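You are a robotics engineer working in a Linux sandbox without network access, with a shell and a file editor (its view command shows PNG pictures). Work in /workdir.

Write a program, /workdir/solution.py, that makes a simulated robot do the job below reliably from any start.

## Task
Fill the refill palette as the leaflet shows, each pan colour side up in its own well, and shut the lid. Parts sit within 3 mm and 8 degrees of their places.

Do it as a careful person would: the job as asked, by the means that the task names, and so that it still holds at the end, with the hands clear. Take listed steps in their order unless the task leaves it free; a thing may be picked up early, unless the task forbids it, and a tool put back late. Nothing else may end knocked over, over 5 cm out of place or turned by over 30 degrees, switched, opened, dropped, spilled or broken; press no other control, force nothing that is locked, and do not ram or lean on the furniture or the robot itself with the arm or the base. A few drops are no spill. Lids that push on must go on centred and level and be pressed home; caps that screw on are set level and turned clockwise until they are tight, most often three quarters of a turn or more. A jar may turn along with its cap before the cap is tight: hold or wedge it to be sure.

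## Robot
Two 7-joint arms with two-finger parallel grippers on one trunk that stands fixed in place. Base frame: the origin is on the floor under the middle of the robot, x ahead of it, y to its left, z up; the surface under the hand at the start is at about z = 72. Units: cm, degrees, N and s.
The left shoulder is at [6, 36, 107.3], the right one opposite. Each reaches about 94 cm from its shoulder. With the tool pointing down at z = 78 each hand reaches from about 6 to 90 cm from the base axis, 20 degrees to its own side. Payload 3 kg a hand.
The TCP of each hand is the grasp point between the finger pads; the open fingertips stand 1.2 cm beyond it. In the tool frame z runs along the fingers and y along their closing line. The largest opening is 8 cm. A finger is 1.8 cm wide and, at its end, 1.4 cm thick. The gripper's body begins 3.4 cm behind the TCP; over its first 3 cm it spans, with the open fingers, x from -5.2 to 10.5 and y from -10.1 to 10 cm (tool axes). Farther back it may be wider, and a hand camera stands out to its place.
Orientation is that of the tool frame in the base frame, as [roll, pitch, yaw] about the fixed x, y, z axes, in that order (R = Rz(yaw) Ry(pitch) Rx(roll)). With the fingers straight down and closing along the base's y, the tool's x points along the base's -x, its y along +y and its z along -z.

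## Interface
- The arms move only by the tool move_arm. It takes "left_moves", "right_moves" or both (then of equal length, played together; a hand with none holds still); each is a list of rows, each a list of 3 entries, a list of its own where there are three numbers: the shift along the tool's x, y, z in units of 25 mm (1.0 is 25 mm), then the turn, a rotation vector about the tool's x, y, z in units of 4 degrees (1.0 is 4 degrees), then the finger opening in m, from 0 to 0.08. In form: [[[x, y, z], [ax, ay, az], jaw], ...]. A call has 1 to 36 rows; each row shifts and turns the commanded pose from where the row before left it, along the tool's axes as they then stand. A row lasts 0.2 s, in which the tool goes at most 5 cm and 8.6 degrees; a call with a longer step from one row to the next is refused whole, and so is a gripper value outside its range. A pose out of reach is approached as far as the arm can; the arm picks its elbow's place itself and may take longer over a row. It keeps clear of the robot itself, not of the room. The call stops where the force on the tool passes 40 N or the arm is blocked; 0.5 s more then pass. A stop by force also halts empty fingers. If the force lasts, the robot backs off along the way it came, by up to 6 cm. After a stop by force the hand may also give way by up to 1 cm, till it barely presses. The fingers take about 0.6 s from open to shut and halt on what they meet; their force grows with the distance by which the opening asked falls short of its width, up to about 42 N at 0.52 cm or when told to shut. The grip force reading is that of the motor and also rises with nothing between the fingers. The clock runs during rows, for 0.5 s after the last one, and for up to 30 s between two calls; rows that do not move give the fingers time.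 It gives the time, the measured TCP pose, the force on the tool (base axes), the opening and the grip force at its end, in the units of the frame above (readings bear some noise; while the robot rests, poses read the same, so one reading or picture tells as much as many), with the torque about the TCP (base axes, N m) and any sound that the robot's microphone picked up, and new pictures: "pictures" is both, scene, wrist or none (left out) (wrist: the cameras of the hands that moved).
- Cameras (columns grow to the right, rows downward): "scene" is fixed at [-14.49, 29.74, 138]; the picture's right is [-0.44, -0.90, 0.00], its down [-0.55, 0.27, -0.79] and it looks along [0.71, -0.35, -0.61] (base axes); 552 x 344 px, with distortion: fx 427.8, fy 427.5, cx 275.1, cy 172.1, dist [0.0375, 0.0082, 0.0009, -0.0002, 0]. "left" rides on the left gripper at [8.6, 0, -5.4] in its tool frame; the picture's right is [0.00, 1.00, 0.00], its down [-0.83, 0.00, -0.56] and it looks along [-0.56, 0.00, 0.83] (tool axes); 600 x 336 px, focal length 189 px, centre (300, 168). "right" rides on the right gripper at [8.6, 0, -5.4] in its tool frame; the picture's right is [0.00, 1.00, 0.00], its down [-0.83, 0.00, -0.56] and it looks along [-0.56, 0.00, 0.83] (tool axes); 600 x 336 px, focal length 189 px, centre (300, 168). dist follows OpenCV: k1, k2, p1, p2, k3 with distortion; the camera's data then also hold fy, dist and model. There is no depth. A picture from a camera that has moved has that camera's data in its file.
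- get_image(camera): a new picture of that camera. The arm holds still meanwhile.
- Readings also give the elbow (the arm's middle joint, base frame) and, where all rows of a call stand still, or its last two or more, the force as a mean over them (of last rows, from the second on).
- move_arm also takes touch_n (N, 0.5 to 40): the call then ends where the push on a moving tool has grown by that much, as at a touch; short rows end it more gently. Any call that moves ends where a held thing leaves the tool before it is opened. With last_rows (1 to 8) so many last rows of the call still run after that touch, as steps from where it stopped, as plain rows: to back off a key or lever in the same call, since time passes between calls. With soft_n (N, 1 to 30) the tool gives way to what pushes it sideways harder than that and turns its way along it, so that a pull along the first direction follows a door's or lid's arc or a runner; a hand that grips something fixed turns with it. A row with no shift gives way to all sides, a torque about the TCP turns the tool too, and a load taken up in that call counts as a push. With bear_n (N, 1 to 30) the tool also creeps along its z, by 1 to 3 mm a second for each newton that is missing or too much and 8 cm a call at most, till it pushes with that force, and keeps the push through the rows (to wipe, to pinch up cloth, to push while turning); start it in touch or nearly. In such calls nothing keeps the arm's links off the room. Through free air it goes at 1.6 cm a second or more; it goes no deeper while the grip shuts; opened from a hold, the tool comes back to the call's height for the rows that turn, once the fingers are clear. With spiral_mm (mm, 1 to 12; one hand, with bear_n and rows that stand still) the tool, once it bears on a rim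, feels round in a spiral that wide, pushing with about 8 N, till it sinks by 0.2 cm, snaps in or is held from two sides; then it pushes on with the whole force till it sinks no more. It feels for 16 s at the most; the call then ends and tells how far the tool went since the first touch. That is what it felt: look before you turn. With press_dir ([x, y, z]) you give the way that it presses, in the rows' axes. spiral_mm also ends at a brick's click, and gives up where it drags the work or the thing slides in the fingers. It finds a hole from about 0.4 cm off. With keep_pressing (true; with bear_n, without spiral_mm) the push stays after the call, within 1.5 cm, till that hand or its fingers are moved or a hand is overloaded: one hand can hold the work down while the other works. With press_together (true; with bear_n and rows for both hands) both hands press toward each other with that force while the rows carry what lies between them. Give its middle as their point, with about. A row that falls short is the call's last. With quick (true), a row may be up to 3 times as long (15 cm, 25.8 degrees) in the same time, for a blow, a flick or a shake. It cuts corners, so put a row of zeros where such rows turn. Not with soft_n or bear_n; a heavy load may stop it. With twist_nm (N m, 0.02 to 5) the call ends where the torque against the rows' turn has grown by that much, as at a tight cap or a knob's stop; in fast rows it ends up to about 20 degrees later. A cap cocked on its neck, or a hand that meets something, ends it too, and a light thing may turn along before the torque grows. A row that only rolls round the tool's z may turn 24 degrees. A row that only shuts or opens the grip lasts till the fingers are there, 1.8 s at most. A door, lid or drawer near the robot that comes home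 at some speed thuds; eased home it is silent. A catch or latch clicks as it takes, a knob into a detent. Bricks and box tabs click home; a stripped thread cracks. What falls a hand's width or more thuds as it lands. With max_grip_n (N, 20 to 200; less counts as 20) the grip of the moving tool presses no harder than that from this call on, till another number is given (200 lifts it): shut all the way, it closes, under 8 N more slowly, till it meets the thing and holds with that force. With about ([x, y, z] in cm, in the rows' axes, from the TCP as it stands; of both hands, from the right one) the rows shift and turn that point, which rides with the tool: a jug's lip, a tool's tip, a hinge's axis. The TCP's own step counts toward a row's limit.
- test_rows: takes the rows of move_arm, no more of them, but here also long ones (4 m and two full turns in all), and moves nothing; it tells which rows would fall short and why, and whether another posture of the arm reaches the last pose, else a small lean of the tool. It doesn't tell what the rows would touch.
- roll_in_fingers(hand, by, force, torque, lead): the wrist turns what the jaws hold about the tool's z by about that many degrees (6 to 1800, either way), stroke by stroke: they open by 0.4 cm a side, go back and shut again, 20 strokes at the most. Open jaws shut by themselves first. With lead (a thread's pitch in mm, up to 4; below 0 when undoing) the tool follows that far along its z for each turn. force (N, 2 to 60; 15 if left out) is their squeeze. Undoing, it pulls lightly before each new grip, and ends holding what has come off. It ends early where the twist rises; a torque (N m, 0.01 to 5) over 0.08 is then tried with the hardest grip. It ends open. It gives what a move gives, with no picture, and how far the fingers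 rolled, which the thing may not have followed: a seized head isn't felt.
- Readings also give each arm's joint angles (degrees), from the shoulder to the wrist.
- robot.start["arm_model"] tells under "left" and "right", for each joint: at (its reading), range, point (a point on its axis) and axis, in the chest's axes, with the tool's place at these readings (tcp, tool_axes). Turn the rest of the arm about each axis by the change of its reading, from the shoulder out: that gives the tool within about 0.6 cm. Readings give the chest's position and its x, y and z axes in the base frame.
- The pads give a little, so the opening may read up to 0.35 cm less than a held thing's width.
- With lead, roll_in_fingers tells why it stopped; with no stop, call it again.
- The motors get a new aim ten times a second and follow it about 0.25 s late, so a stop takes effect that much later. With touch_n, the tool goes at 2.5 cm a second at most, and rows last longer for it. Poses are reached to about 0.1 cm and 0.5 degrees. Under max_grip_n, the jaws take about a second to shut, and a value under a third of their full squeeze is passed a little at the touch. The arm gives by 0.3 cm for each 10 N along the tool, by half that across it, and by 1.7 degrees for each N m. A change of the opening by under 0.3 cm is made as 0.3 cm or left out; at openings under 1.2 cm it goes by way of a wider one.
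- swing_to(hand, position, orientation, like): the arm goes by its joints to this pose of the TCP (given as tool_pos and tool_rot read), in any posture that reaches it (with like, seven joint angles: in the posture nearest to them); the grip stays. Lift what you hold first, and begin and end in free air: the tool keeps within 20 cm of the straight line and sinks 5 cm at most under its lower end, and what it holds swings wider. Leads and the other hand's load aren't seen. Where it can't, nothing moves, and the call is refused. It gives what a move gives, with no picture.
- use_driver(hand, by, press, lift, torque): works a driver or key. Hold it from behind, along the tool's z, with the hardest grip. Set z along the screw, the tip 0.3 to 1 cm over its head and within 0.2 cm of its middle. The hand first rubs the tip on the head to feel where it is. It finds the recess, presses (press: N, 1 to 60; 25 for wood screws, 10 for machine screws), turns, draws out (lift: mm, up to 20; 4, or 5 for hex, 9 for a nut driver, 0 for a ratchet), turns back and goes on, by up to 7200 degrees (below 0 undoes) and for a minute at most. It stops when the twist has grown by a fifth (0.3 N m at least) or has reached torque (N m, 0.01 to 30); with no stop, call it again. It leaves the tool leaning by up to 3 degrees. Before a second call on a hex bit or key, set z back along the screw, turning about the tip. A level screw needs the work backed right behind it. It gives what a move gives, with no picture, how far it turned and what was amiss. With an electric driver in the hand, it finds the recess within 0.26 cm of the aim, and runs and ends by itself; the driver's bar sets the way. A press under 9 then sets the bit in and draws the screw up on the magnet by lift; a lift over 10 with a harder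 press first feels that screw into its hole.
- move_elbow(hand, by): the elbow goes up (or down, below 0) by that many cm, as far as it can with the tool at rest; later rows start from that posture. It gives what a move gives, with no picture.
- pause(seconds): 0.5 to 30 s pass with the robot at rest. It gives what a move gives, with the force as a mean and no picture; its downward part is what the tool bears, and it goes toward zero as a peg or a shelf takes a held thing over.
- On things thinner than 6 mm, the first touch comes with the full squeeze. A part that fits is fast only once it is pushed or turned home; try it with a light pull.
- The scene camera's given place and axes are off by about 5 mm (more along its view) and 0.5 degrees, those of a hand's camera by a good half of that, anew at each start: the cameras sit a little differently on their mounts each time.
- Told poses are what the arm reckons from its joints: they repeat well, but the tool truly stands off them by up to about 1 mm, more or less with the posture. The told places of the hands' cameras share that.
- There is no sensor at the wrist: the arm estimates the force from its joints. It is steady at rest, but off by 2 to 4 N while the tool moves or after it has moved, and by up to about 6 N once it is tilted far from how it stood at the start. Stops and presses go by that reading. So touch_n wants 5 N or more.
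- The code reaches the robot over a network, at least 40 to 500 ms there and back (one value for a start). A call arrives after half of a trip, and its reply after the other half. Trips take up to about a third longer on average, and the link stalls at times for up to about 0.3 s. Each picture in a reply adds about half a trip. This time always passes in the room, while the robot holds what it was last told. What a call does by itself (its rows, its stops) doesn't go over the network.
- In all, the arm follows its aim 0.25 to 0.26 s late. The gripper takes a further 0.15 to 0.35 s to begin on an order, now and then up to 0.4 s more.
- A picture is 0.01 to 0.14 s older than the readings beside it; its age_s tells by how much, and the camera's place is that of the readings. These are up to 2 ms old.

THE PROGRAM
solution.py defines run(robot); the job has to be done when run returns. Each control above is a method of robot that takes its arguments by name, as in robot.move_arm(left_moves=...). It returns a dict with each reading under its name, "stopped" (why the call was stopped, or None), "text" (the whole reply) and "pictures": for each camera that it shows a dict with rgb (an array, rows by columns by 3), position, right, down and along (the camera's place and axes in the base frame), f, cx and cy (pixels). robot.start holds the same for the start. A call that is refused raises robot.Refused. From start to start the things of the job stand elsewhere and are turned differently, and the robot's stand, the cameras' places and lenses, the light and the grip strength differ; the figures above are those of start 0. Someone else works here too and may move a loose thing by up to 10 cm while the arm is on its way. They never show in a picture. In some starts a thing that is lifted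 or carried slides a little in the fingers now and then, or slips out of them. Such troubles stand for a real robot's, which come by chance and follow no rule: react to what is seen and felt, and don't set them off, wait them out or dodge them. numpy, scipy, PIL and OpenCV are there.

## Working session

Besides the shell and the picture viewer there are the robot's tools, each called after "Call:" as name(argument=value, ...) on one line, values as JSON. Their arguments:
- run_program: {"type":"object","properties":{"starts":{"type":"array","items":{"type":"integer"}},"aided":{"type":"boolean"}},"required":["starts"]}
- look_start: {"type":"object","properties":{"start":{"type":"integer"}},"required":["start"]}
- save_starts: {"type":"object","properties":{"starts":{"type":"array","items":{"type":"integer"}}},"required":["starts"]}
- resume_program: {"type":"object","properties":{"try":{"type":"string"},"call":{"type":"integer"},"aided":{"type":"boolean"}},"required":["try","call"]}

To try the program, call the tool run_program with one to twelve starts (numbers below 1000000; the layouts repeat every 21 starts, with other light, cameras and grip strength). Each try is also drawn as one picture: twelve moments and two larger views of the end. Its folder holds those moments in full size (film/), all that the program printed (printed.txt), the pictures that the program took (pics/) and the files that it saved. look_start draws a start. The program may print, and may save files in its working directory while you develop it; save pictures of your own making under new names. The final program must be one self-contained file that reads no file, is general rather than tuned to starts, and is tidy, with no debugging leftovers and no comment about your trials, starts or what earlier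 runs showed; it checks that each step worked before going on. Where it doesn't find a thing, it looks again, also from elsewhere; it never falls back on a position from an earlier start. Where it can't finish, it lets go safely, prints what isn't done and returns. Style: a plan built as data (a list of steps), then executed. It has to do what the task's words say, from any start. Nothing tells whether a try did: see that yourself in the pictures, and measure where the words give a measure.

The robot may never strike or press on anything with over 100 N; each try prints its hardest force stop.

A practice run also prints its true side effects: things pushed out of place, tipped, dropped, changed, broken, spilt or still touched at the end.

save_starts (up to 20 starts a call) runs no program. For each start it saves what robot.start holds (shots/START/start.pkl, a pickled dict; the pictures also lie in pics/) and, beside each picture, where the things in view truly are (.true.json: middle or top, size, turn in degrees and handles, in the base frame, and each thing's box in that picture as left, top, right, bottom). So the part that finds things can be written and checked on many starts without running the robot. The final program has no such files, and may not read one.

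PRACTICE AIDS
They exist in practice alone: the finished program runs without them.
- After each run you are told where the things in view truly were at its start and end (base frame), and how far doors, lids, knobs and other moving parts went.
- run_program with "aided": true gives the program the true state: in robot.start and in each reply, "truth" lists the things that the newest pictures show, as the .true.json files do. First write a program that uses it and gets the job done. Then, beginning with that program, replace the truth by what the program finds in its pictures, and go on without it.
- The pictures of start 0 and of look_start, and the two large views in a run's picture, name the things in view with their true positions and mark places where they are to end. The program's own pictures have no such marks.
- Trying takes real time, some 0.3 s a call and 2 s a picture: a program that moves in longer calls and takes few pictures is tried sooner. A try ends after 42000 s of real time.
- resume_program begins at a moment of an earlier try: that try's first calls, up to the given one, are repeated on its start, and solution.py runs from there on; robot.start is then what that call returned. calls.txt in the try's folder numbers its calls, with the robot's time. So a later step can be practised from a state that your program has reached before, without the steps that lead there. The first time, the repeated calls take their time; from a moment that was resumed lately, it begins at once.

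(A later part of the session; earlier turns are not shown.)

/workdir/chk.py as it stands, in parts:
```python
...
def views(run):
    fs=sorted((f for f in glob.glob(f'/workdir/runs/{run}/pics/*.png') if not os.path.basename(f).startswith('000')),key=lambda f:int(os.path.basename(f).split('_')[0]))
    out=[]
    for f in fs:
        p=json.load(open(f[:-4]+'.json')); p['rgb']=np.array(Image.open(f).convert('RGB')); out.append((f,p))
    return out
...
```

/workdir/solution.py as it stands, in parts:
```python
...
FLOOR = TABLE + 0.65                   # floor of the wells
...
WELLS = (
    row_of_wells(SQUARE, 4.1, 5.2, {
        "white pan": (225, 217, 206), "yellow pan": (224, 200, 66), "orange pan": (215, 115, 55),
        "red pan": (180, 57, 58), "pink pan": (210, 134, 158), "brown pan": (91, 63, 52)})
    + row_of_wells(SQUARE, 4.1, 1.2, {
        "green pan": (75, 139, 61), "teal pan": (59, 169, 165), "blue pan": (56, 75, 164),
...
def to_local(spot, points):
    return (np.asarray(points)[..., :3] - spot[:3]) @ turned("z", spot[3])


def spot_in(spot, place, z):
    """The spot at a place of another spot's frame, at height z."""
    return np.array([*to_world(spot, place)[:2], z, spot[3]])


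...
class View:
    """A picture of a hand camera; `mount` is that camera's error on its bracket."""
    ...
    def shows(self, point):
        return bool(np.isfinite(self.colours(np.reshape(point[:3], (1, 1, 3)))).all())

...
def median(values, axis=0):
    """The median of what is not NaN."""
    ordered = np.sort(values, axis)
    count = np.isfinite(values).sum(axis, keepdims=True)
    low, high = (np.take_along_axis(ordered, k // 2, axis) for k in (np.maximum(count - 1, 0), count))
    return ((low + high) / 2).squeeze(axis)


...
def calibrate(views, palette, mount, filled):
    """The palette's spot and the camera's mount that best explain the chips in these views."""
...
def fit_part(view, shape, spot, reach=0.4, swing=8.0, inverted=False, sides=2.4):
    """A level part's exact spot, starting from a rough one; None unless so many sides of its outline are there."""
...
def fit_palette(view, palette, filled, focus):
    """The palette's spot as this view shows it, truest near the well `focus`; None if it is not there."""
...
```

View /workdir/v/a.png

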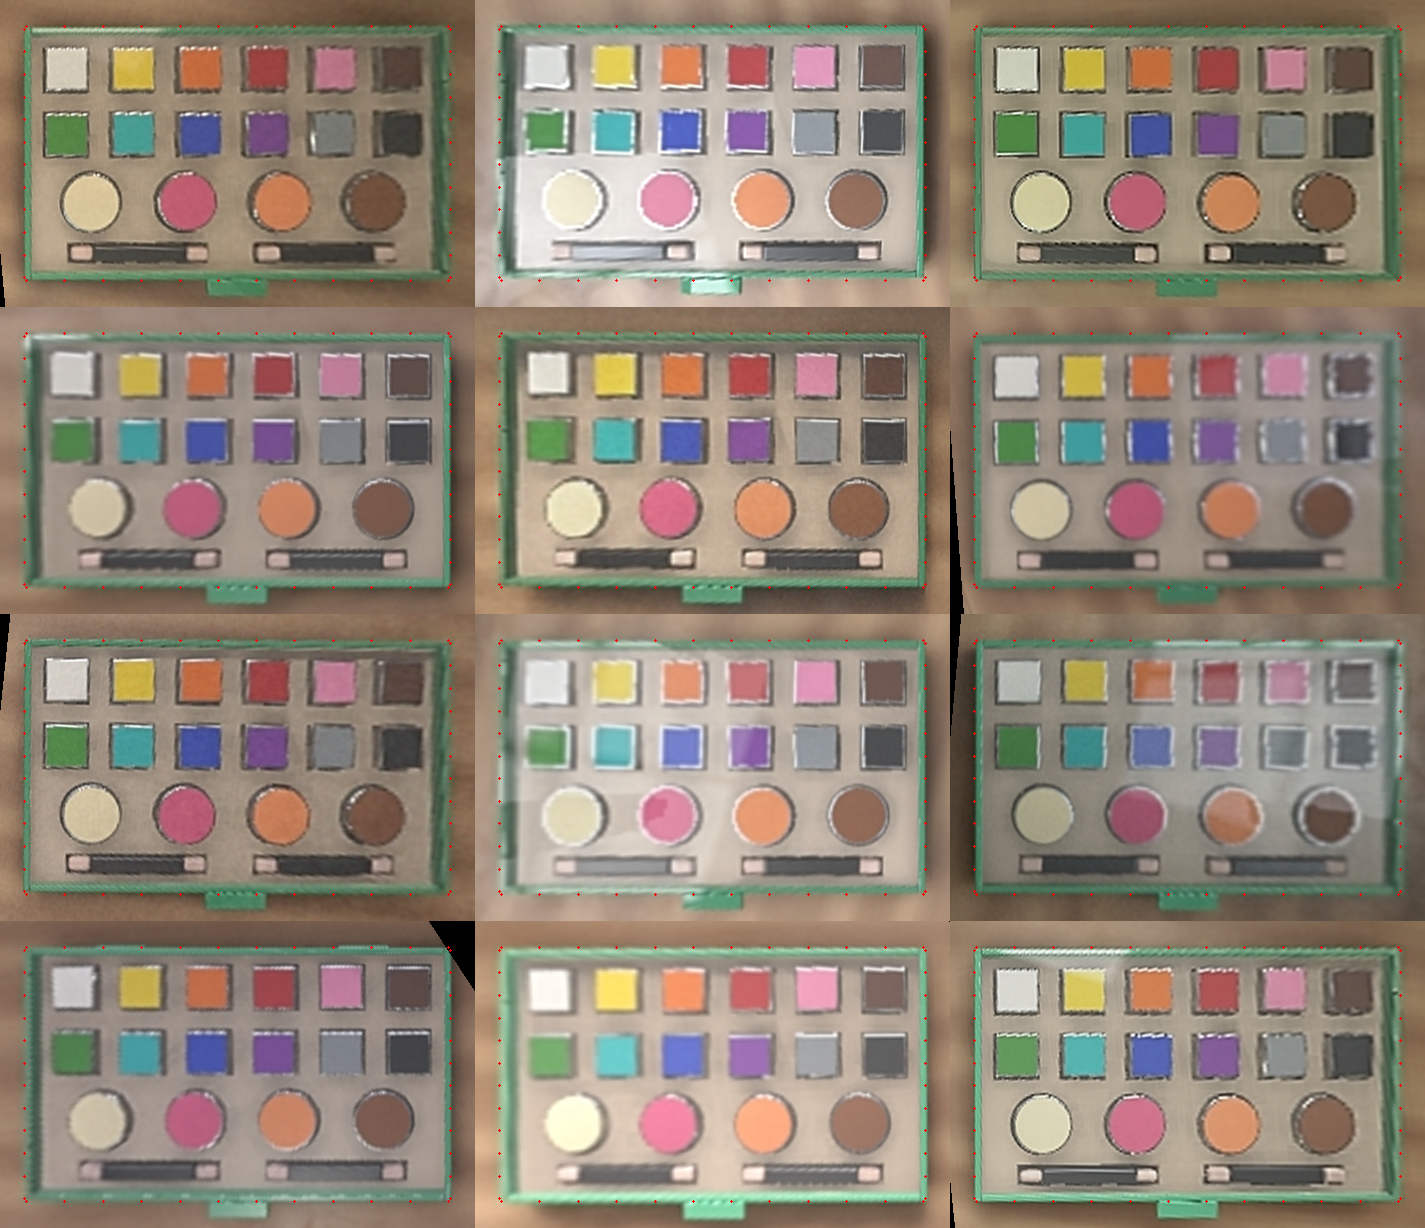

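```bash
cd /workdir && cat > meas.py <<'E'
from chk import *
D=eval(open(sys.argv[2]).read())
for s,(pal0,pal) in D.items():
    P=views(f'{sys.argv[1]}_start{s}'); pal=np.array([pal[0],pal[1],FLOOR,pal[2]],float); pal0=np.array([pal0[0],pal0[1],FLOOR,pal0[2]],float)
    cam='left' if 'left' in P[-3][0] else 'right'
    r=calibrate([View(p,8.0,np.zeros(6)) for f,p in P[:19] if cam in f][:11 if cam=='left' else 5],pal0,np.zeros(6),set())
    V=[View(p,8.0,r[1]) for f,p in P[-6:-2] if cam in f]; worst=[]
    for w in WELLS:
        o=[]
        for v in V:
            q=fit_palette(v,pal,set(WELLS),w)
            if q is None: continue
            top=spot_in(q,w.place,q[2]+w.shape.height)
            if v.shows(top) and (f:=fit_part(v,w.shape,top,0.7)) is not None: o.append([*to_local(top,f)[:2],f[3]-top[3]])
        worst.append((np.hypot(*np.median(o,0)[:2])*10,abs(np.median(o,0)[2])) if o else (np.nan,np.nan))
    worst=np.array(worst); print(s,'max mm %.1f deg %.1f'%tuple(np.nanmax(worst,0)),'unmeasured',[w.name for w,x in zip(WELLS,worst) if np.isnan(x[0])])
E
python meas.py 044 v/p044.txt; cmp solution.py sol_final_044.py && echo same
```

```text
120 max mm 1.0 deg 0.8 unmeasured []
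121 max mm 0.8 deg 0.4 unmeasured []
122 max mm 1.5 deg 0.4 unmeasured []
123 max mm 1.1 deg 0.7 unmeasured []
124 max mm 1.2 deg 0.6 unmeasured []
125 max mm 1.2 deg 0.8 unmeasured []
126 max mm 1.2 deg 0.8 unmeasured []
127 max mm 1.0 deg 0.4 unmeasured []
128 max mm 0.9 deg 0.3 unmeasured []
129 max mm 1.2 deg 0.7 unmeasured []
130 max mm 2.5 deg 0.4 unmeasured []
131 max mm 0.9 deg 0.5 unmeasured []
same
```

Call:
run_program(starts=[132,133,134,135,136,137,138,139,140])

```text
start 132: the program ran to its end; ended at 1243 s after 640 calls; force stops 1, the hardest at 47 N; side effects: none; picture: runs/045_start132/film.png
truly, at the start (base frame, cm): refill palette middle [50.6, -10.9, 72.6], turned 33.0 degrees; white eyeshadow pan middle [71.4, -7.6, 72.5], turned -20.0 degrees; yellow eyeshadow pan middle [81.1, -9.7, 72.5], turned -161.0 degrees; orange eyeshadow pan middle [49.8, 16.1, 72.5], turned -139.0 degrees; red eyeshadow pan middle [70.7, 2.8, 72.5], turned -52.0 degrees; pink eyeshadow pan middle [69.3, -21.5, 72.5], turned 130.0 degrees; brown eyeshadow pan middle [43.0, 10.3, 72.5], turned -24.0 degrees; green eyeshadow pan middle [50.6, 7.3, 72.5], turned 137.0 degrees; teal eyeshadow pan middle [83.1, -2.5, 72.5], turned 23.0 degrees; blue eyeshadow pan middle [78.2, 9.5, 72.5], turned -170.0 degrees; purple eyeshadow pan middle [57.6, 9.6, 72.5], turned -134.0 degrees; grey eyeshadow pan middle [73.0, 15.1, 72.5], turned 120.0 degrees; black eyeshadow pan middle [66.6, 7.9, 72.5], turned 66.0 degrees; highlighter pan middle [28.9, -16.4, 72.5], turned -134.0 degrees; rose blush pan middle [36.2, 8.4, 72.5], turned -104.0 degrees; peach blush pan middle [28.3, 6.3, 72.5], turned 88.0 degrees
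truly, at the end (base frame, cm): refill palette middle [50.0, -11.2, 72.6], turned 34.0 degrees; white eyeshadow pan middle [38.6, -12.6, 73.2], turned -56.0 degrees; yellow eyeshadow pan middle [42.0, -10.3, 73.2], turned -56.0 degrees; orange eyeshadow pan middle [45.5, -8.1, 73.2], turned 124.0 degrees; red eyeshadow pan middle [48.8, -5.8, 73.2], turned -56.0 degrees; pink eyeshadow pan middle [52.2, -3.5, 73.2], turned -56.0 degrees; brown eyeshadow pan middle [55.7, -1.2, 73.2], turned 124.0 degrees; green eyeshadow pan middle [40.9, -16.0, 73.2], turned 124.0 degrees; teal eyeshadow pan middle [44.3, -13.7, 73.2], turned -56.0 degrees; blue eyeshadow pan middle [47.7, -11.4, 73.2], turned 124.0 degrees; purple eyeshadow pan middle [51.0, -9.1, 73.2], turned 124.0 degrees; grey eyeshadow pan middle [54.4, -6.8, 73.2], turned 34.0 degrees; black eyeshadow pan middle [57.9, -4.4, 73.2], turned 34.0 degrees; highlighter pan middle [44.5, -18.5, 73.1], turned -116.0 degrees; rose blush pan middle [49.3, -15.4, 73.1], turned -116.0 degrees; peach blush pan middle [54.1, -12.1, 73.1], turned 94.0 degrees
The palette is filled and its lid is shut.

start 133: the program ran to its end; ended at 1417 s after 699 calls; force stops 0; side effects: none; picture: runs/045_start133/film.png
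truly, at the start (base frame, cm): refill palette middle [58.2, 14.5, 72.6], turned -40.0 degrees; white eyeshadow pan middle [69.0, 25.5, 72.5], turned 162.0 degrees; yellow eyeshadow pan middle [82.1, 31.0, 72.5], turned 154.0 degrees; orange eyeshadow pan middle [53.7, -6.8, 72.5], turned 86.0 degrees; red eyeshadow pan middle [89.2, 41.1, 72.5], turned 2.0 degrees; pink eyeshadow pan middle [82.5, 10.2, 72.5], turned 146.0 degrees; brown eyeshadow pan middle [85.4, 21.5, 72.5], turned 132.0 degrees; green eyeshadow pan middle [75.8, 28.3, 72.5], turned 40.0 degrees; teal eyeshadow pan middle [79.5, 22.3, 72.5], turned 83.0 degrees; blue eyeshadow pan middle [80.4, 15.5, 72.5], turned 97.0 degrees; purple eyeshadow pan middle [77.5, 5.8, 72.5], turned -125.0 degrees; grey eyeshadow pan middle [74.4, 46.5, 72.5], turned -116.0 degrees; black eyeshadow pan middle [72.0, 31.2, 72.5], turned -10.0 degrees; highlighter pan middle [37.0, -0.7, 72.5], turned -91.0 degrees; rose blush pan middle [68.8, -4.1, 72.5], turned -21.0 degrees; peach blush pan middle [46.2, 6.1, 72.5], turned 42.0 degrees
truly, at the end (base frame, cm): refill palette middle [57.8, 14.8, 72.6], turned -40.0 degrees; white eyeshadow pan middle [53.3, 25.4, 73.2], turned 50.0 degrees; yellow eyeshadow pan middle [56.4, 22.8, 73.2], turned 140.0 degrees; orange eyeshadow pan middle [59.5, 20.1, 73.2], turned 140.0 degrees; red eyeshadow pan middle [62.7, 17.6, 73.2], turned -40.0 degrees; pink eyeshadow pan middle [65.8, 14.9, 73.2], turned -130.0 degrees; brown eyeshadow pan middle [69.0, 12.2, 73.2], turned 140.0 degrees; green eyeshadow pan middle [50.6, 22.3, 73.2], turned 50.0 degrees; teal eyeshadow pan middle [53.8, 19.7, 73.2], turned 50.0 degrees; blue eyeshadow pan middle [56.9, 17.1, 73.2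], turned 140.0 degrees; purple eyeshadow pan middle [60.1, 14.4, 73.2], turned -130.0 degrees; grey eyeshadow pan middle [63.2, 11.9, 73.2], turned -130.0 degrees; black eyeshadow pan middle [66.4, 9.1, 73.2], turned 140.0 degrees; highlighter pan middle [49.2, 18.1, 73.1], turned -85.0 degrees; rose blush pan middle [53.6, 14.3, 73.1], turned -15.0 degrees; peach blush pan middle [58.1, 10.7, 73.1], turned 48.0 degrees
Setback while trying to set the white pan into its well: it does not go into its well.
Setback while trying to set the white pan into its well: the part slipped out.
Setback while trying to set the brown pan into its well: the part slipped out.
Setback while trying to set the grey pan into its well: the part slipped out.
The palette is filled and its lid is shut.

start 134: the program ran to its end; ended at 1570 s after 710 calls; force stops 0; side effects: none; picture: runs/045_start134/film.png
truly, at the start (base frame, cm): refill palette middle [57.9, -6.0, 72.6], turned 180.0 degrees; white eyeshadow pan middle [86.0, -8.7, 72.5], turned -8.0 degrees; yellow eyeshadow pan middle [77.5, 1.0, 72.5], turned -57.0 degrees; orange eyeshadow pan middle [78.6, 16.5, 72.5], turned -120.0 degrees; red eyeshadow pan middle [50.3, 7.4, 72.5], turned -158.0 degrees; pink eyeshadow pan middle [76.6, -13.7, 72.5], turned 21.0 degrees; brown eyeshadow pan middle [72.6, -20.5, 72.5], turned 82.0 degrees; green eyeshadow pan middle [59.4, -22.8, 72.5], turned -128.0 degrees; teal eyeshadow pan middle [85.8, -1.0, 72.5], turned -170.0 degrees; blue eyeshadow pan middle [83.9, -21.7, 72.5], turned 16.0 degrees; purple eyeshadow pan middle [84.3, 11.9, 72.5], turned -88.0 degrees; grey eyeshadow pan middle [86.7, 4.3, 72.5], turned -58.0 degrees; black eyeshadow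 pan middle [72.8, 4.8, 72.5], turned 98.0 degrees; highlighter pan middle [34.5, -20.4, 72.5], turned 87.0 degrees; rose blush pan middle [66.9, 10.1, 72.5], turned 33.0 degrees; peach blush pan middle [58.6, 9.3, 72.5], turned 80.0 degrees
truly, at the end (base frame, cm): refill palette middle [58.4, -6.0, 72.6], turned -180.0 degrees; white eyeshadow pan middle [68.6, -11.1, 73.2], turned 0.0 degrees; yellow eyeshadow pan middle [64.6, -11.1, 73.2], turned -90.0 degrees; orange eyeshadow pan middle [60.5, -11.1, 73.2], turned -90.0 degrees; red eyeshadow pan middle [56.4, -11.1, 73.2], turned -90.0 degrees; pink eyeshadow pan middle [52.3, -11.1, 73.2], turned -90.0 degrees; brown eyeshadow pan middle [48.1, -11.2, 73.2], turned 90.0 degrees; green eyeshadow pan middle [68.7, -7.1, 73.2], turned -90.0 degrees; teal eyeshadow pan middle [64.5, -7.1, 73.2], turned -180.0 degrees; blue eyeshadow pan middle [60.5, -7.2, 73.2], turned 0.0 degrees; purple eyeshadow pan middle [56.3, -7.1, 73.2], turned 0.0 degrees; grey eyeshadow pan middle [52.3, -7.1, 73.2], turned 0.0 degrees; black eyeshadow pan middle [48.1, -7.2, 73.2], turned 90.0 degrees; highlighter pan middle [67.0, -2.9, 73.1], turned 118.0 degrees; rose blush pan middle [61.2, -2.9, 73.1], turned 34.0 degrees; peach blush pan middle [55.4, -2.9, 73.1], turned 80.0 degrees
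Setback while trying to set the blue pan into its well: it lay otherwise than it had seemed.
Setback while trying to set the purple pan into its well: it lay otherwise than it had seemed.
The palette is filled and its lid is shut.

start 135: the program ran to its end; ended at 1066 s after 592 calls; force stops 0; side effects: none; picture: runs/045_start135/film.png
truly, at the start (base frame, cm): refill palette middle [51.6, 1.9, 72.6], turned 176.0 degrees; white eyeshadow pan middle [83.2, -3.3, 72.5], turned 174.0 degrees; yellow eyeshadow pan middle [52.6, 16.2, 72.5], turned -116.0 degrees; orange eyeshadow pan middle [80.5, 7.7, 72.5], turned 36.0 degrees; red eyeshadow pan middle [53.7, 21.6, 72.5], turned 40.0 degrees; pink eyeshadow pan middle [64.8, -15.2, 72.5], turned -131.0 degrees; brown eyeshadow pan middle [71.9, 19.4, 72.5], turned -14.0 degrees; green eyeshadow pan middle [70.6, -0.1, 72.5], turned 95.0 degrees; teal eyeshadow pan middle [70.5, -8.0, 72.5], turned 165.0 degrees; blue eyeshadow pan middle [74.9, 8.6, 72.5], turned -110.0 degrees; purple eyeshadow pan middle [88.6, 15.9, 72.5], turned 111.0 degrees; grey eyeshadow pan middle [59.9, 16.0, 72.5], turned 140.0 degrees; black eyeshadow pan middle [74.4, -16.0, 72.5], turned -69.0 degrees; highlighter pan middle [30.2, -6.7, 72.5], turned 179.0 degrees; rose blush pan middle [27.1, 2.0, 72.5], turned 7.0 degrees; peach blush pan middle [25.6, -13.4, 72.5], turned 77.0 degrees
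truly, at the end (base frame, cm): refill palette middle [52.4, 2.2, 72.6], turned 177.0 degrees; white eyeshadow pan middle [62.3, -3.5, 73.2], turned 177.0 degrees; yellow eyeshadow pan middle [58.2, -3.3, 73.2], turned -93.0 degrees; orange eyeshadow pan middle [54.1, -3.1, 73.2], turned -3.0 degrees; red eyeshadow pan middle [50.0, -2.9, 73.2], turned 87.0 degrees; pink eyeshadow pan middle [45.9, -2.7, 73.2], turned -93.0 degrees; brown eyeshadow pan middle [41.8, -2.5, 73.2], turned -3.0 degrees; green eyeshadow pan middle [62.5, 0.4, 73.2], turned 87.0 degrees; teal eyeshadow pan middle [58.4, 0.6, 73.2], turned 87.0 degrees; blue eyeshadow pan middle [54.3, 0.8, 73.2], turned -93.0 degrees; purple eyeshadow pan middle [50.2, 1.0, 73.2], turned 87.0 degrees; grey eyeshadow pan middle [46.1, 1.2, 73.2], turned 177.0 degrees; black eyeshadow pan middle [42.0, 1.4, 73.2], turned -3.0 degrees; highlighter pan middle [61.2, 4.8, 73.1], turned 148.0 degrees; rose blush pan middle [55.4, 5.1, 73.1], turned 5.0 degrees; peach blush pan middle [49.6, 5.3, 73.1], turned 75.0 degrees
Setback while trying to set the bronzer into its well: it was not where it had been.
The palette is filled and its lid is shut.

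start 136: the program ran to its end; ended at 1177 s after 683 calls; force stops 0; side effects: none; picture: runs/045_start136/film.png
truly, at the start (base frame, cm): refill palette middle [53.1, -10.8, 72.6], turned 81.0 degrees; white eyeshadow pan middle [84.5, -0.4, 72.5], turned -3.0 degrees; yellow eyeshadow pan middle [77.5, 0.7, 72.5], turned -55.0 degrees; orange eyeshadow pan middle [52.7, 10.6, 72.5], turned 67.0 degrees; red eyeshadow pan middle [82.2, -13.0, 72.5], turned 79.0 degrees; pink eyeshadow pan middle [86.9, -22.7, 72.5], turned -44.0 degrees; brown eyeshadow pan middle [67.2, -14.6, 72.5], turned 123.0 degrees; green eyeshadow pan middle [68.3, -3.0, 72.5], turned -157.0 degrees; teal eyeshadow pan middle [86.9, 4.5, 72.5], turned -71.0 degrees; blue eyeshadow pan middle [75.0, -10.4, 72.5], turned 111.0 degrees; purple eyeshadow pan middle [82.1, 13.9, 72.5], turned -144.0 degrees; grey eyeshadow pan middle [61.6, 12.1, 72.5], turned -13.0 degrees; black eyeshadow pan middle [78.8, -22.6, 72.5], turned 95.0 degrees; highlighter pan middle [37.4, -4.7, 72.5], turned 76.0 degrees; rose blush pan middle [30.1, 3.5, 72.5], turned -73.0 degrees; peach blush pan middle [30.2, -7.4, 72.5], turned 13.0 degrees
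truly, at the end (base frame, cm): refill palette middle [53.0, -11.5, 72.6], turned 81.0 degrees; white eyeshadow pan middle [46.2, -20.8, 73.2], turned 81.0 degrees; yellow eyeshadow pan middle [46.8, -16.7, 73.2], turned 81.0 degrees; orange eyeshadow pan middle [47.5, -12.7, 73.2], turned 81.0 degrees; red eyeshadow pan middle [48.1, -8.7, 73.2], turned -99.0 degrees; pink eyeshadow pan middle [48.8, -4.6, 73.2], turned -99.0 degrees; brown eyeshadow pan middle [49.5, -0.6, 73.2], turned 171.0 degrees; green eyeshadow pan middle [50.2, -21.5, 73.2], turned 171.0 degrees; teal eyeshadow pan middle [50.8, -17.4, 73.2], turned -9.0 degrees; blue eyeshadow pan middle [51.4, -13.4, 73.2], turned 81.0 degrees; purple eyeshadow pan middle [52.1, -9.4, 73.2], turned 81.0 degrees; grey eyeshadow pan middle [52.8, -5.3, 73.2], turned -9.0 degrees; black eyeshadow pan middle [53.4, -1.2, 73.2], turned 81.0 degrees; highlighter pan middle [54.5, -20.6, 73.1], turned 82.0 degrees; rose blush pan middle [55.5, -14.9, 73.1], turned -68.0 degrees; peach blush pan middle [56.4, -9.2, 73.1], turned -13.0 degrees
Setback while trying to set the peach blush into its well: the part slipped out.
The palette is filled and its lid is shut.

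start 137: the program ran to its end; ended at 1112 s after 616 calls; force stops 0; side effects: none; picture: runs/045_start137/film.png
truly, at the start (base frame, cm): refill palette middle [50.5, 1.2, 72.6], turned -180.0 degrees; white eyeshadow pan middle [73.2, -5.0, 72.5], turned -26.0 degrees; yellow eyeshadow pan middle [81.2, 20.4, 72.5], turned -13.0 degrees; orange eyeshadow pan middle [71.3, 19.3, 72.5], turned -27.0 degrees; red eyeshadow pan middle [79.7, -9.8, 72.5], turned 156.0 degrees; pink eyeshadow pan middle [80.5, -1.5, 72.5], turned -23.0 degrees; brown eyeshadow pan middle [87.2, 10.9, 72.5], turned 141.0 degrees; green eyeshadow pan middle [71.2, 9.1, 72.5], turned -137.0 degrees; teal eyeshadow pan middle [76.5, -16.6, 72.5], turned 89.0 degrees; blue eyeshadow pan middle [55.1, -11.4, 72.5], turned 159.0 degrees; purple eyeshadow pan middle [68.5, -9.8, 72.5], turned 86.0 degrees; grey eyeshadow pan middle [56.0, 13.7, 72.5], turned -15.0 degrees; black eyeshadow pan middle [56.5, -16.5, 72.5], turned 137.0 degrees; highlighter pan middle [35.2, 12.4, 72.5], turned -9.0 degrees; rose blush pan middle [32.5, 19.3, 72.5], turned -83.0 degrees; peach blush pan middle [26.2, -0.1, 72.5], turned -170.0 degrees
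truly, at the end (base frame, cm): refill palette middle [51.0, 1.3, 72.6], turned -180.0 degrees; white eyeshadow pan middle [61.3, -3.9, 73.2], turned -90.0 degrees; yellow eyeshadow pan middle [57.2, -4.0, 73.2], turned 0.0 degrees; orange eyeshadow pan middle [53.1, -3.9, 73.2], turned 0.0 degrees; red eyeshadow pan middle [49.0, -3.9, 73.2], turned 90.0 degrees; pink eyeshadow pan middle [44.9, -3.9, 73.2], turned -90.0 degrees; brown eyeshadow pan middle [40.7, -4.0, 73.2], turned 91.0 degrees; green eyeshadow pan middle [61.3, 0.1, 73.2], turned -180.0 degrees; teal eyeshadow pan middle [57.2, 0.1, 73.2], turned -180.0 degrees; blue eyeshadow pan middle [53.1, 0.1, 73.2], turned -180.0 degrees; purple eyeshadow pan middle [48.9, 0.1, 73.2], turned 0.0 degrees; grey eyeshadow pan middle [44.9, 0.0, 73.2], turned 0.0 degrees; black eyeshadow pan middle [40.7, 0.0, 73.2], turned -180.0 degrees; highlighter pan middle [59.7, 4.2, 73.1], turned -9.0 degrees; rose blush pan middle [53.8, 4.3, 73.1], turned 23.0 degrees; peach blush pan middle [48.0, 4.3, 73.1], turned -170.0 degrees
The palette is filled and its lid is shut.

start 138: the program ran to its end; ended at 1066 s after 691 calls; force stops 0; side effects: none; picture: runs/045_start138/film.png
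truly, at the start (base frame, cm): refill palette middle [49.6, -2.8, 72.6], turned -170.0 degrees; white eyeshadow pan middle [60.6, 20.9, 72.5], turned -146.0 degrees; yellow eyeshadow pan middle [65.0, 13.0, 72.5], turned 86.0 degrees; orange eyeshadow pan middle [77.7, -3.7, 72.5], turned 33.0 degrees; red eyeshadow pan middle [54.0, 14.1, 72.5], turned -92.0 degrees; pink eyeshadow pan middle [57.0, -18.0, 72.5], turned 73.0 degrees; brown eyeshadow pan middle [79.2, 6.4, 72.5], turned -40.0 degrees; green eyeshadow pan middle [87.9, 7.6, 72.5], turned -66.0 degrees; teal eyeshadow pan middle [72.8, 19.5, 72.5], turned 116.0 degrees; blue eyeshadow pan middle [69.9, 3.8, 72.5], turned 26.0 degrees; purple eyeshadow pan middle [66.5, -17.4, 72.5], turned -37.0 degrees; grey eyeshadow pan middle [74.5, 12.8, 72.5], turned 150.0 degrees; black eyeshadow pan middle [76.5, 1.4, 72.5], turned -92.0 degrees; highlighter pan middle [24.5, 4.5, 72.5], turned -104.0 degrees; rose blush pan middle [27.4, -3.1, 72.5], turned 46.0 degrees; peach blush pan middle [45.7, 11.1, 72.5], turned 172.0 degrees
truly, at the end (base frame, cm): refill palette middle [50.1, -2.5, 72.6], turned -170.0 degrees; white eyeshadow pan middle [61.1, -5.8, 73.2], turned -170.0 degrees; yellow eyeshadow pan middle [57.0, -6.6, 73.2], turned 100.0 degrees; orange eyeshadow pan middle [53.0, -7.2, 73.2], turned 10.0 degrees; red eyeshadow pan middle [49.0, -8.0, 73.2], turned -80.0 degrees; pink eyeshadow pan middle [44.9, -8.8, 73.2], turned 100.0 degrees; brown eyeshadow pan middle [40.9, -9.5, 73.2], turned -80.0 degrees; green eyeshadow pan middle [60.3, -1.8, 73.2], turned 10.0 degrees; teal eyeshadow pan middle [56.3, -2.6, 73.2], turned 100.0 degrees; blue eyeshadow pan middle [52.3, -3.3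, 73.2], turned 10.0 degrees; purple eyeshadow pan middle [48.3, -4.0, 73.2], turned 10.0 degrees; grey eyeshadow pan middle [44.3, -4.8, 73.2], turned -170.0 degrees; black eyeshadow pan middle [40.2, -5.6, 73.2], turned -80.0 degrees; highlighter pan middle [58.1, 2.0, 73.1], turned -138.0 degrees; rose blush pan middle [52.3, 0.9, 73.1], turned 42.0 degrees; peach blush pan middle [46.7, -0.1, 73.1], turned 167.0 degrees
Setback while trying to set the white pan into its well: it does not go into its well.
Setback while trying to set the teal pan into its well: it does not go into its well.
The palette is filled and its lid is shut.

start 139: the program ran to its end; ended at 1148 s after 689 calls; force stops 5, the hardest at 40 N; side effects: none; picture: runs/045_start139/film.png
truly, at the start (base frame, cm): refill palette middle [51.6, -6.6, 72.6], turned -178.0 degrees; white eyeshadow pan middle [50.1, 5.4, 72.5], turned 148.0 degrees; yellow eyeshadow pan middle [48.0, -21.6, 72.5], turned 106.0 degrees; orange eyeshadow pan middle [73.6, 3.5, 72.5], turned 85.0 degrees; red eyeshadow pan middle [76.0, -11.8, 72.5], turned 154.0 degrees; pink eyeshadow pan middle [63.2, 6.9, 72.5], turned -152.0 degrees; brown eyeshadow pan middle [81.8, -7.2, 72.5], turned -34.0 degrees; green eyeshadow pan middle [68.4, -2.4, 72.5], turned -112.0 degrees; teal eyeshadow pan middle [74.7, 13.1, 72.5], turned -131.0 degrees; blue eyeshadow pan middle [65.4, -17.9, 72.5], turned -172.0 degrees; purple eyeshadow pan middle [82.0, 10.3, 72.5], turned -145.0 degrees; grey eyeshadow pan middle [47.2, 10.4, 72.5], turned 109.0 degrees; black eyeshadow pan middle [70.2, -15.6, 72.5], turned 83.0 degrees; highlighter pan middle [32.8, -25.4, 72.5], turned -48.0 degrees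; rose blush pan middle [40.0, 10.4, 72.5], turned 20.0 degrees; peach blush pan middle [31.1, -9.2, 72.5], turned -91.0 degrees
truly, at the end (base frame, cm): refill palette middle [52.3, -6.5, 72.6], turned -178.0 degrees; white eyeshadow pan middle [62.7, -11.3, 73.2], turned -178.0 degrees; yellow eyeshadow pan middle [58.6, -11.5, 73.2], turned 92.0 degrees; orange eyeshadow pan middle [54.5, -11.5, 73.2], turned 92.0 degrees; red eyeshadow pan middle [50.4, -11.7, 73.2], turned 92.0 degrees; pink eyeshadow pan middle [46.3, -11.8, 73.2], turned -88.0 degrees; brown eyeshadow pan middle [42.2, -11.9, 73.2], turned -88.0 degrees; green eyeshadow pan middle [62.6, -7.3, 73.2], turned -88.0 degrees; teal eyeshadow pan middle [58.5, -7.5, 73.1], turned -88.0 degrees; blue eyeshadow pan middle [54.4, -7.5, 73.2], turned -178.0 degrees; purple eyeshadow pan middle [50.3, -7.7, 73.2], turned -178.0 degrees; grey eyeshadow pan middle [46.2, -7.8, 73.2], turned 92.0 degrees; black eyeshadow pan middle [42.0, -8.0, 73.2], turned 2.0 degrees; highlighter pan middle [60.9, -3.2, 73.1], turned -30.0 degrees; rose blush pan middle [55.1, -3.3, 73.1], turned 21.0 degrees; peach blush pan middle [49.3, -3.6, 73.1], turned -89.0 degrees
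Setback while trying to set the yellow pan into its well: the left hand was stopped: stopped (left hand): the force on the tool passed its limit at 40 N (the readings are from after the stop); the commanded pose is now the measured one.
The palette is filled and its lid is shut.

start 140: the program ran to its end; ended at 1418 s after 725 calls; force stops 0; side effects: none; picture: runs/045_start140/film.png
truly, at the start (base frame, cm): refill palette middle [62.9, 6.4, 72.6], turned -130.0 degrees; white eyeshadow pan middle [73.2, -6.6, 72.5], turned 170.0 degrees; yellow eyeshadow pan middle [72.2, 28.9, 72.5], turned 139.0 degrees; orange eyeshadow pan middle [62.1, -12.2, 72.5], turned 74.0 degrees; red eyeshadow pan middle [83.3, 33.5, 72.5], turned 180.0 degrees; pink eyeshadow pan middle [88.4, 16.3, 72.5], turned -115.0 degrees; brown eyeshadow pan middle [63.2, 29.2, 72.5], turned 31.0 degrees; green eyeshadow pan middle [67.7, 31.4, 72.5], turned -151.0 degrees; teal eyeshadow pan middle [87.1, 44.5, 72.5], turned -61.0 degrees; blue eyeshadow pan middle [77.2, -2.9, 72.5], turned 131.0 degrees; purple eyeshadow pan middle [54.5, 16.4, 72.5], turned 64.0 degrees; grey eyeshadow pan middle [82.7, 3.7, 72.5], turned 163.0 degrees; black eyeshadow pan middle [81.7, 22.7, 72.5], turned -47.0 degrees; highlighter pan middle [35.4, 4.4, 72.5], turned 83.0 degrees; rose blush pan middle [57.8, -21.2, 72.5], turned 38.0 degrees; peach blush pan middle [48.6, -10.8, 72.5], turned -90.0 degrees
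truly, at the end (base frame, cm): refill palette middle [63.5, 6.5, 72.6], turned -130.0 degrees; white eyeshadow pan middle [74.1, 10.9, 73.2], turned 140.0 degrees; yellow eyeshadow pan middle [71.4, 7.8, 73.2], turned 140.0 degrees; orange eyeshadow pan middle [68.7, 4.7, 73.2], turned 50.0 degrees; red eyeshadow pan middle [66.1, 1.6, 73.2], turned 140.0 degrees; pink eyeshadow pan middle [63.5, -1.5, 73.2], turned -130.0 degrees; brown eyeshadow pan middle [60.7, -4.6, 73.2], turned -40.0 degrees; green eyeshadow pan middle [71.1, 13.6, 73.2], turned -130.0 degrees; teal eyeshadow pan middle [68.4, 10.5, 73.2], turned -130.0 degrees; blue eyeshadow pan middle [65.7, 7.4, 73.2], turned 139.0 degrees; purple eyeshadow pan middle [63.1, 4.2, 73.2], turned 50.0 degrees; grey eyeshadow pan middle [60.4, 1.1, 73.2], turned -130.0 degrees; black eyeshadow pan middle [57.7, -2.0, 73.2], turned -41.0 degrees; highlighter pan middle [66.8, 15.1, 73.1], turned 88.0 degrees; rose blush pan middle [63.0, 10.7, 73.1], turned 76.0 degrees; peach blush pan middle [59.4, 6.2, 73.1], turned -86.0 degrees
Setback while trying to set the white pan into its well: it was not where it had been.
Setback while trying to set the orange pan into its well: it lay otherwise than it had seemed.
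The palette is filled and its lid is shut.
```

```bash
cd /workdir && cat > v/p045.txt <<'E'
{132:((50.6,-10.9,33),(50.0,-11.2,34)),133:((58.2,14.5,-40),(57.8,14.8,-40)),134:((57.9,-6.0,180),(58.4,-6.0,180)),135:((51.6,1.9,176),(52.4,2.2,177)),136:((53.1,-10.8,81),(53.0,-11.5,81)),137:((50.5,1.2,180),(51.0,1.3,180)),138:((49.6,-2.8,-170),(50.1,-2.5,-170)),139:((51.6,-6.6,-178),(52.3,-6.5,-178)),140:((62.9,6.4,-130),(63.5,6.5,-130.5))}
E
python chk.py 045 v/p045.txt; python meas.py 045 v/p045.txt; cmp solution.py sol_final_044.py && echo same; ls -la v/c*.png
```

```text
132 max mm 0.8 deg 0.3 unmeasured []
133 max mm 1.1 deg 0.4 unmeasured []
134 max mm 1.1 deg 0.7 unmeasured []
135 max mm 0.9 deg 0.9 unmeasured []
136 max mm 0.8 deg 0.5 unmeasured []
137 max mm 1.0 deg 0.6 unmeasured []
138 max mm 1.0 deg 0.6 unmeasured []
139 max mm 1.1 deg 0.4 unmeasured []
140 max mm 1.1 deg 0.6 unmeasured []
same
-rw-r--r-- 1 agent agent 2503892 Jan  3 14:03 v/c0.png
-rw-r--r-- 1 agent agent 2527122 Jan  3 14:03 v/c1.png
-rw-r--r-- 1 agent agent  565472 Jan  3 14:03 v/c2.png
```

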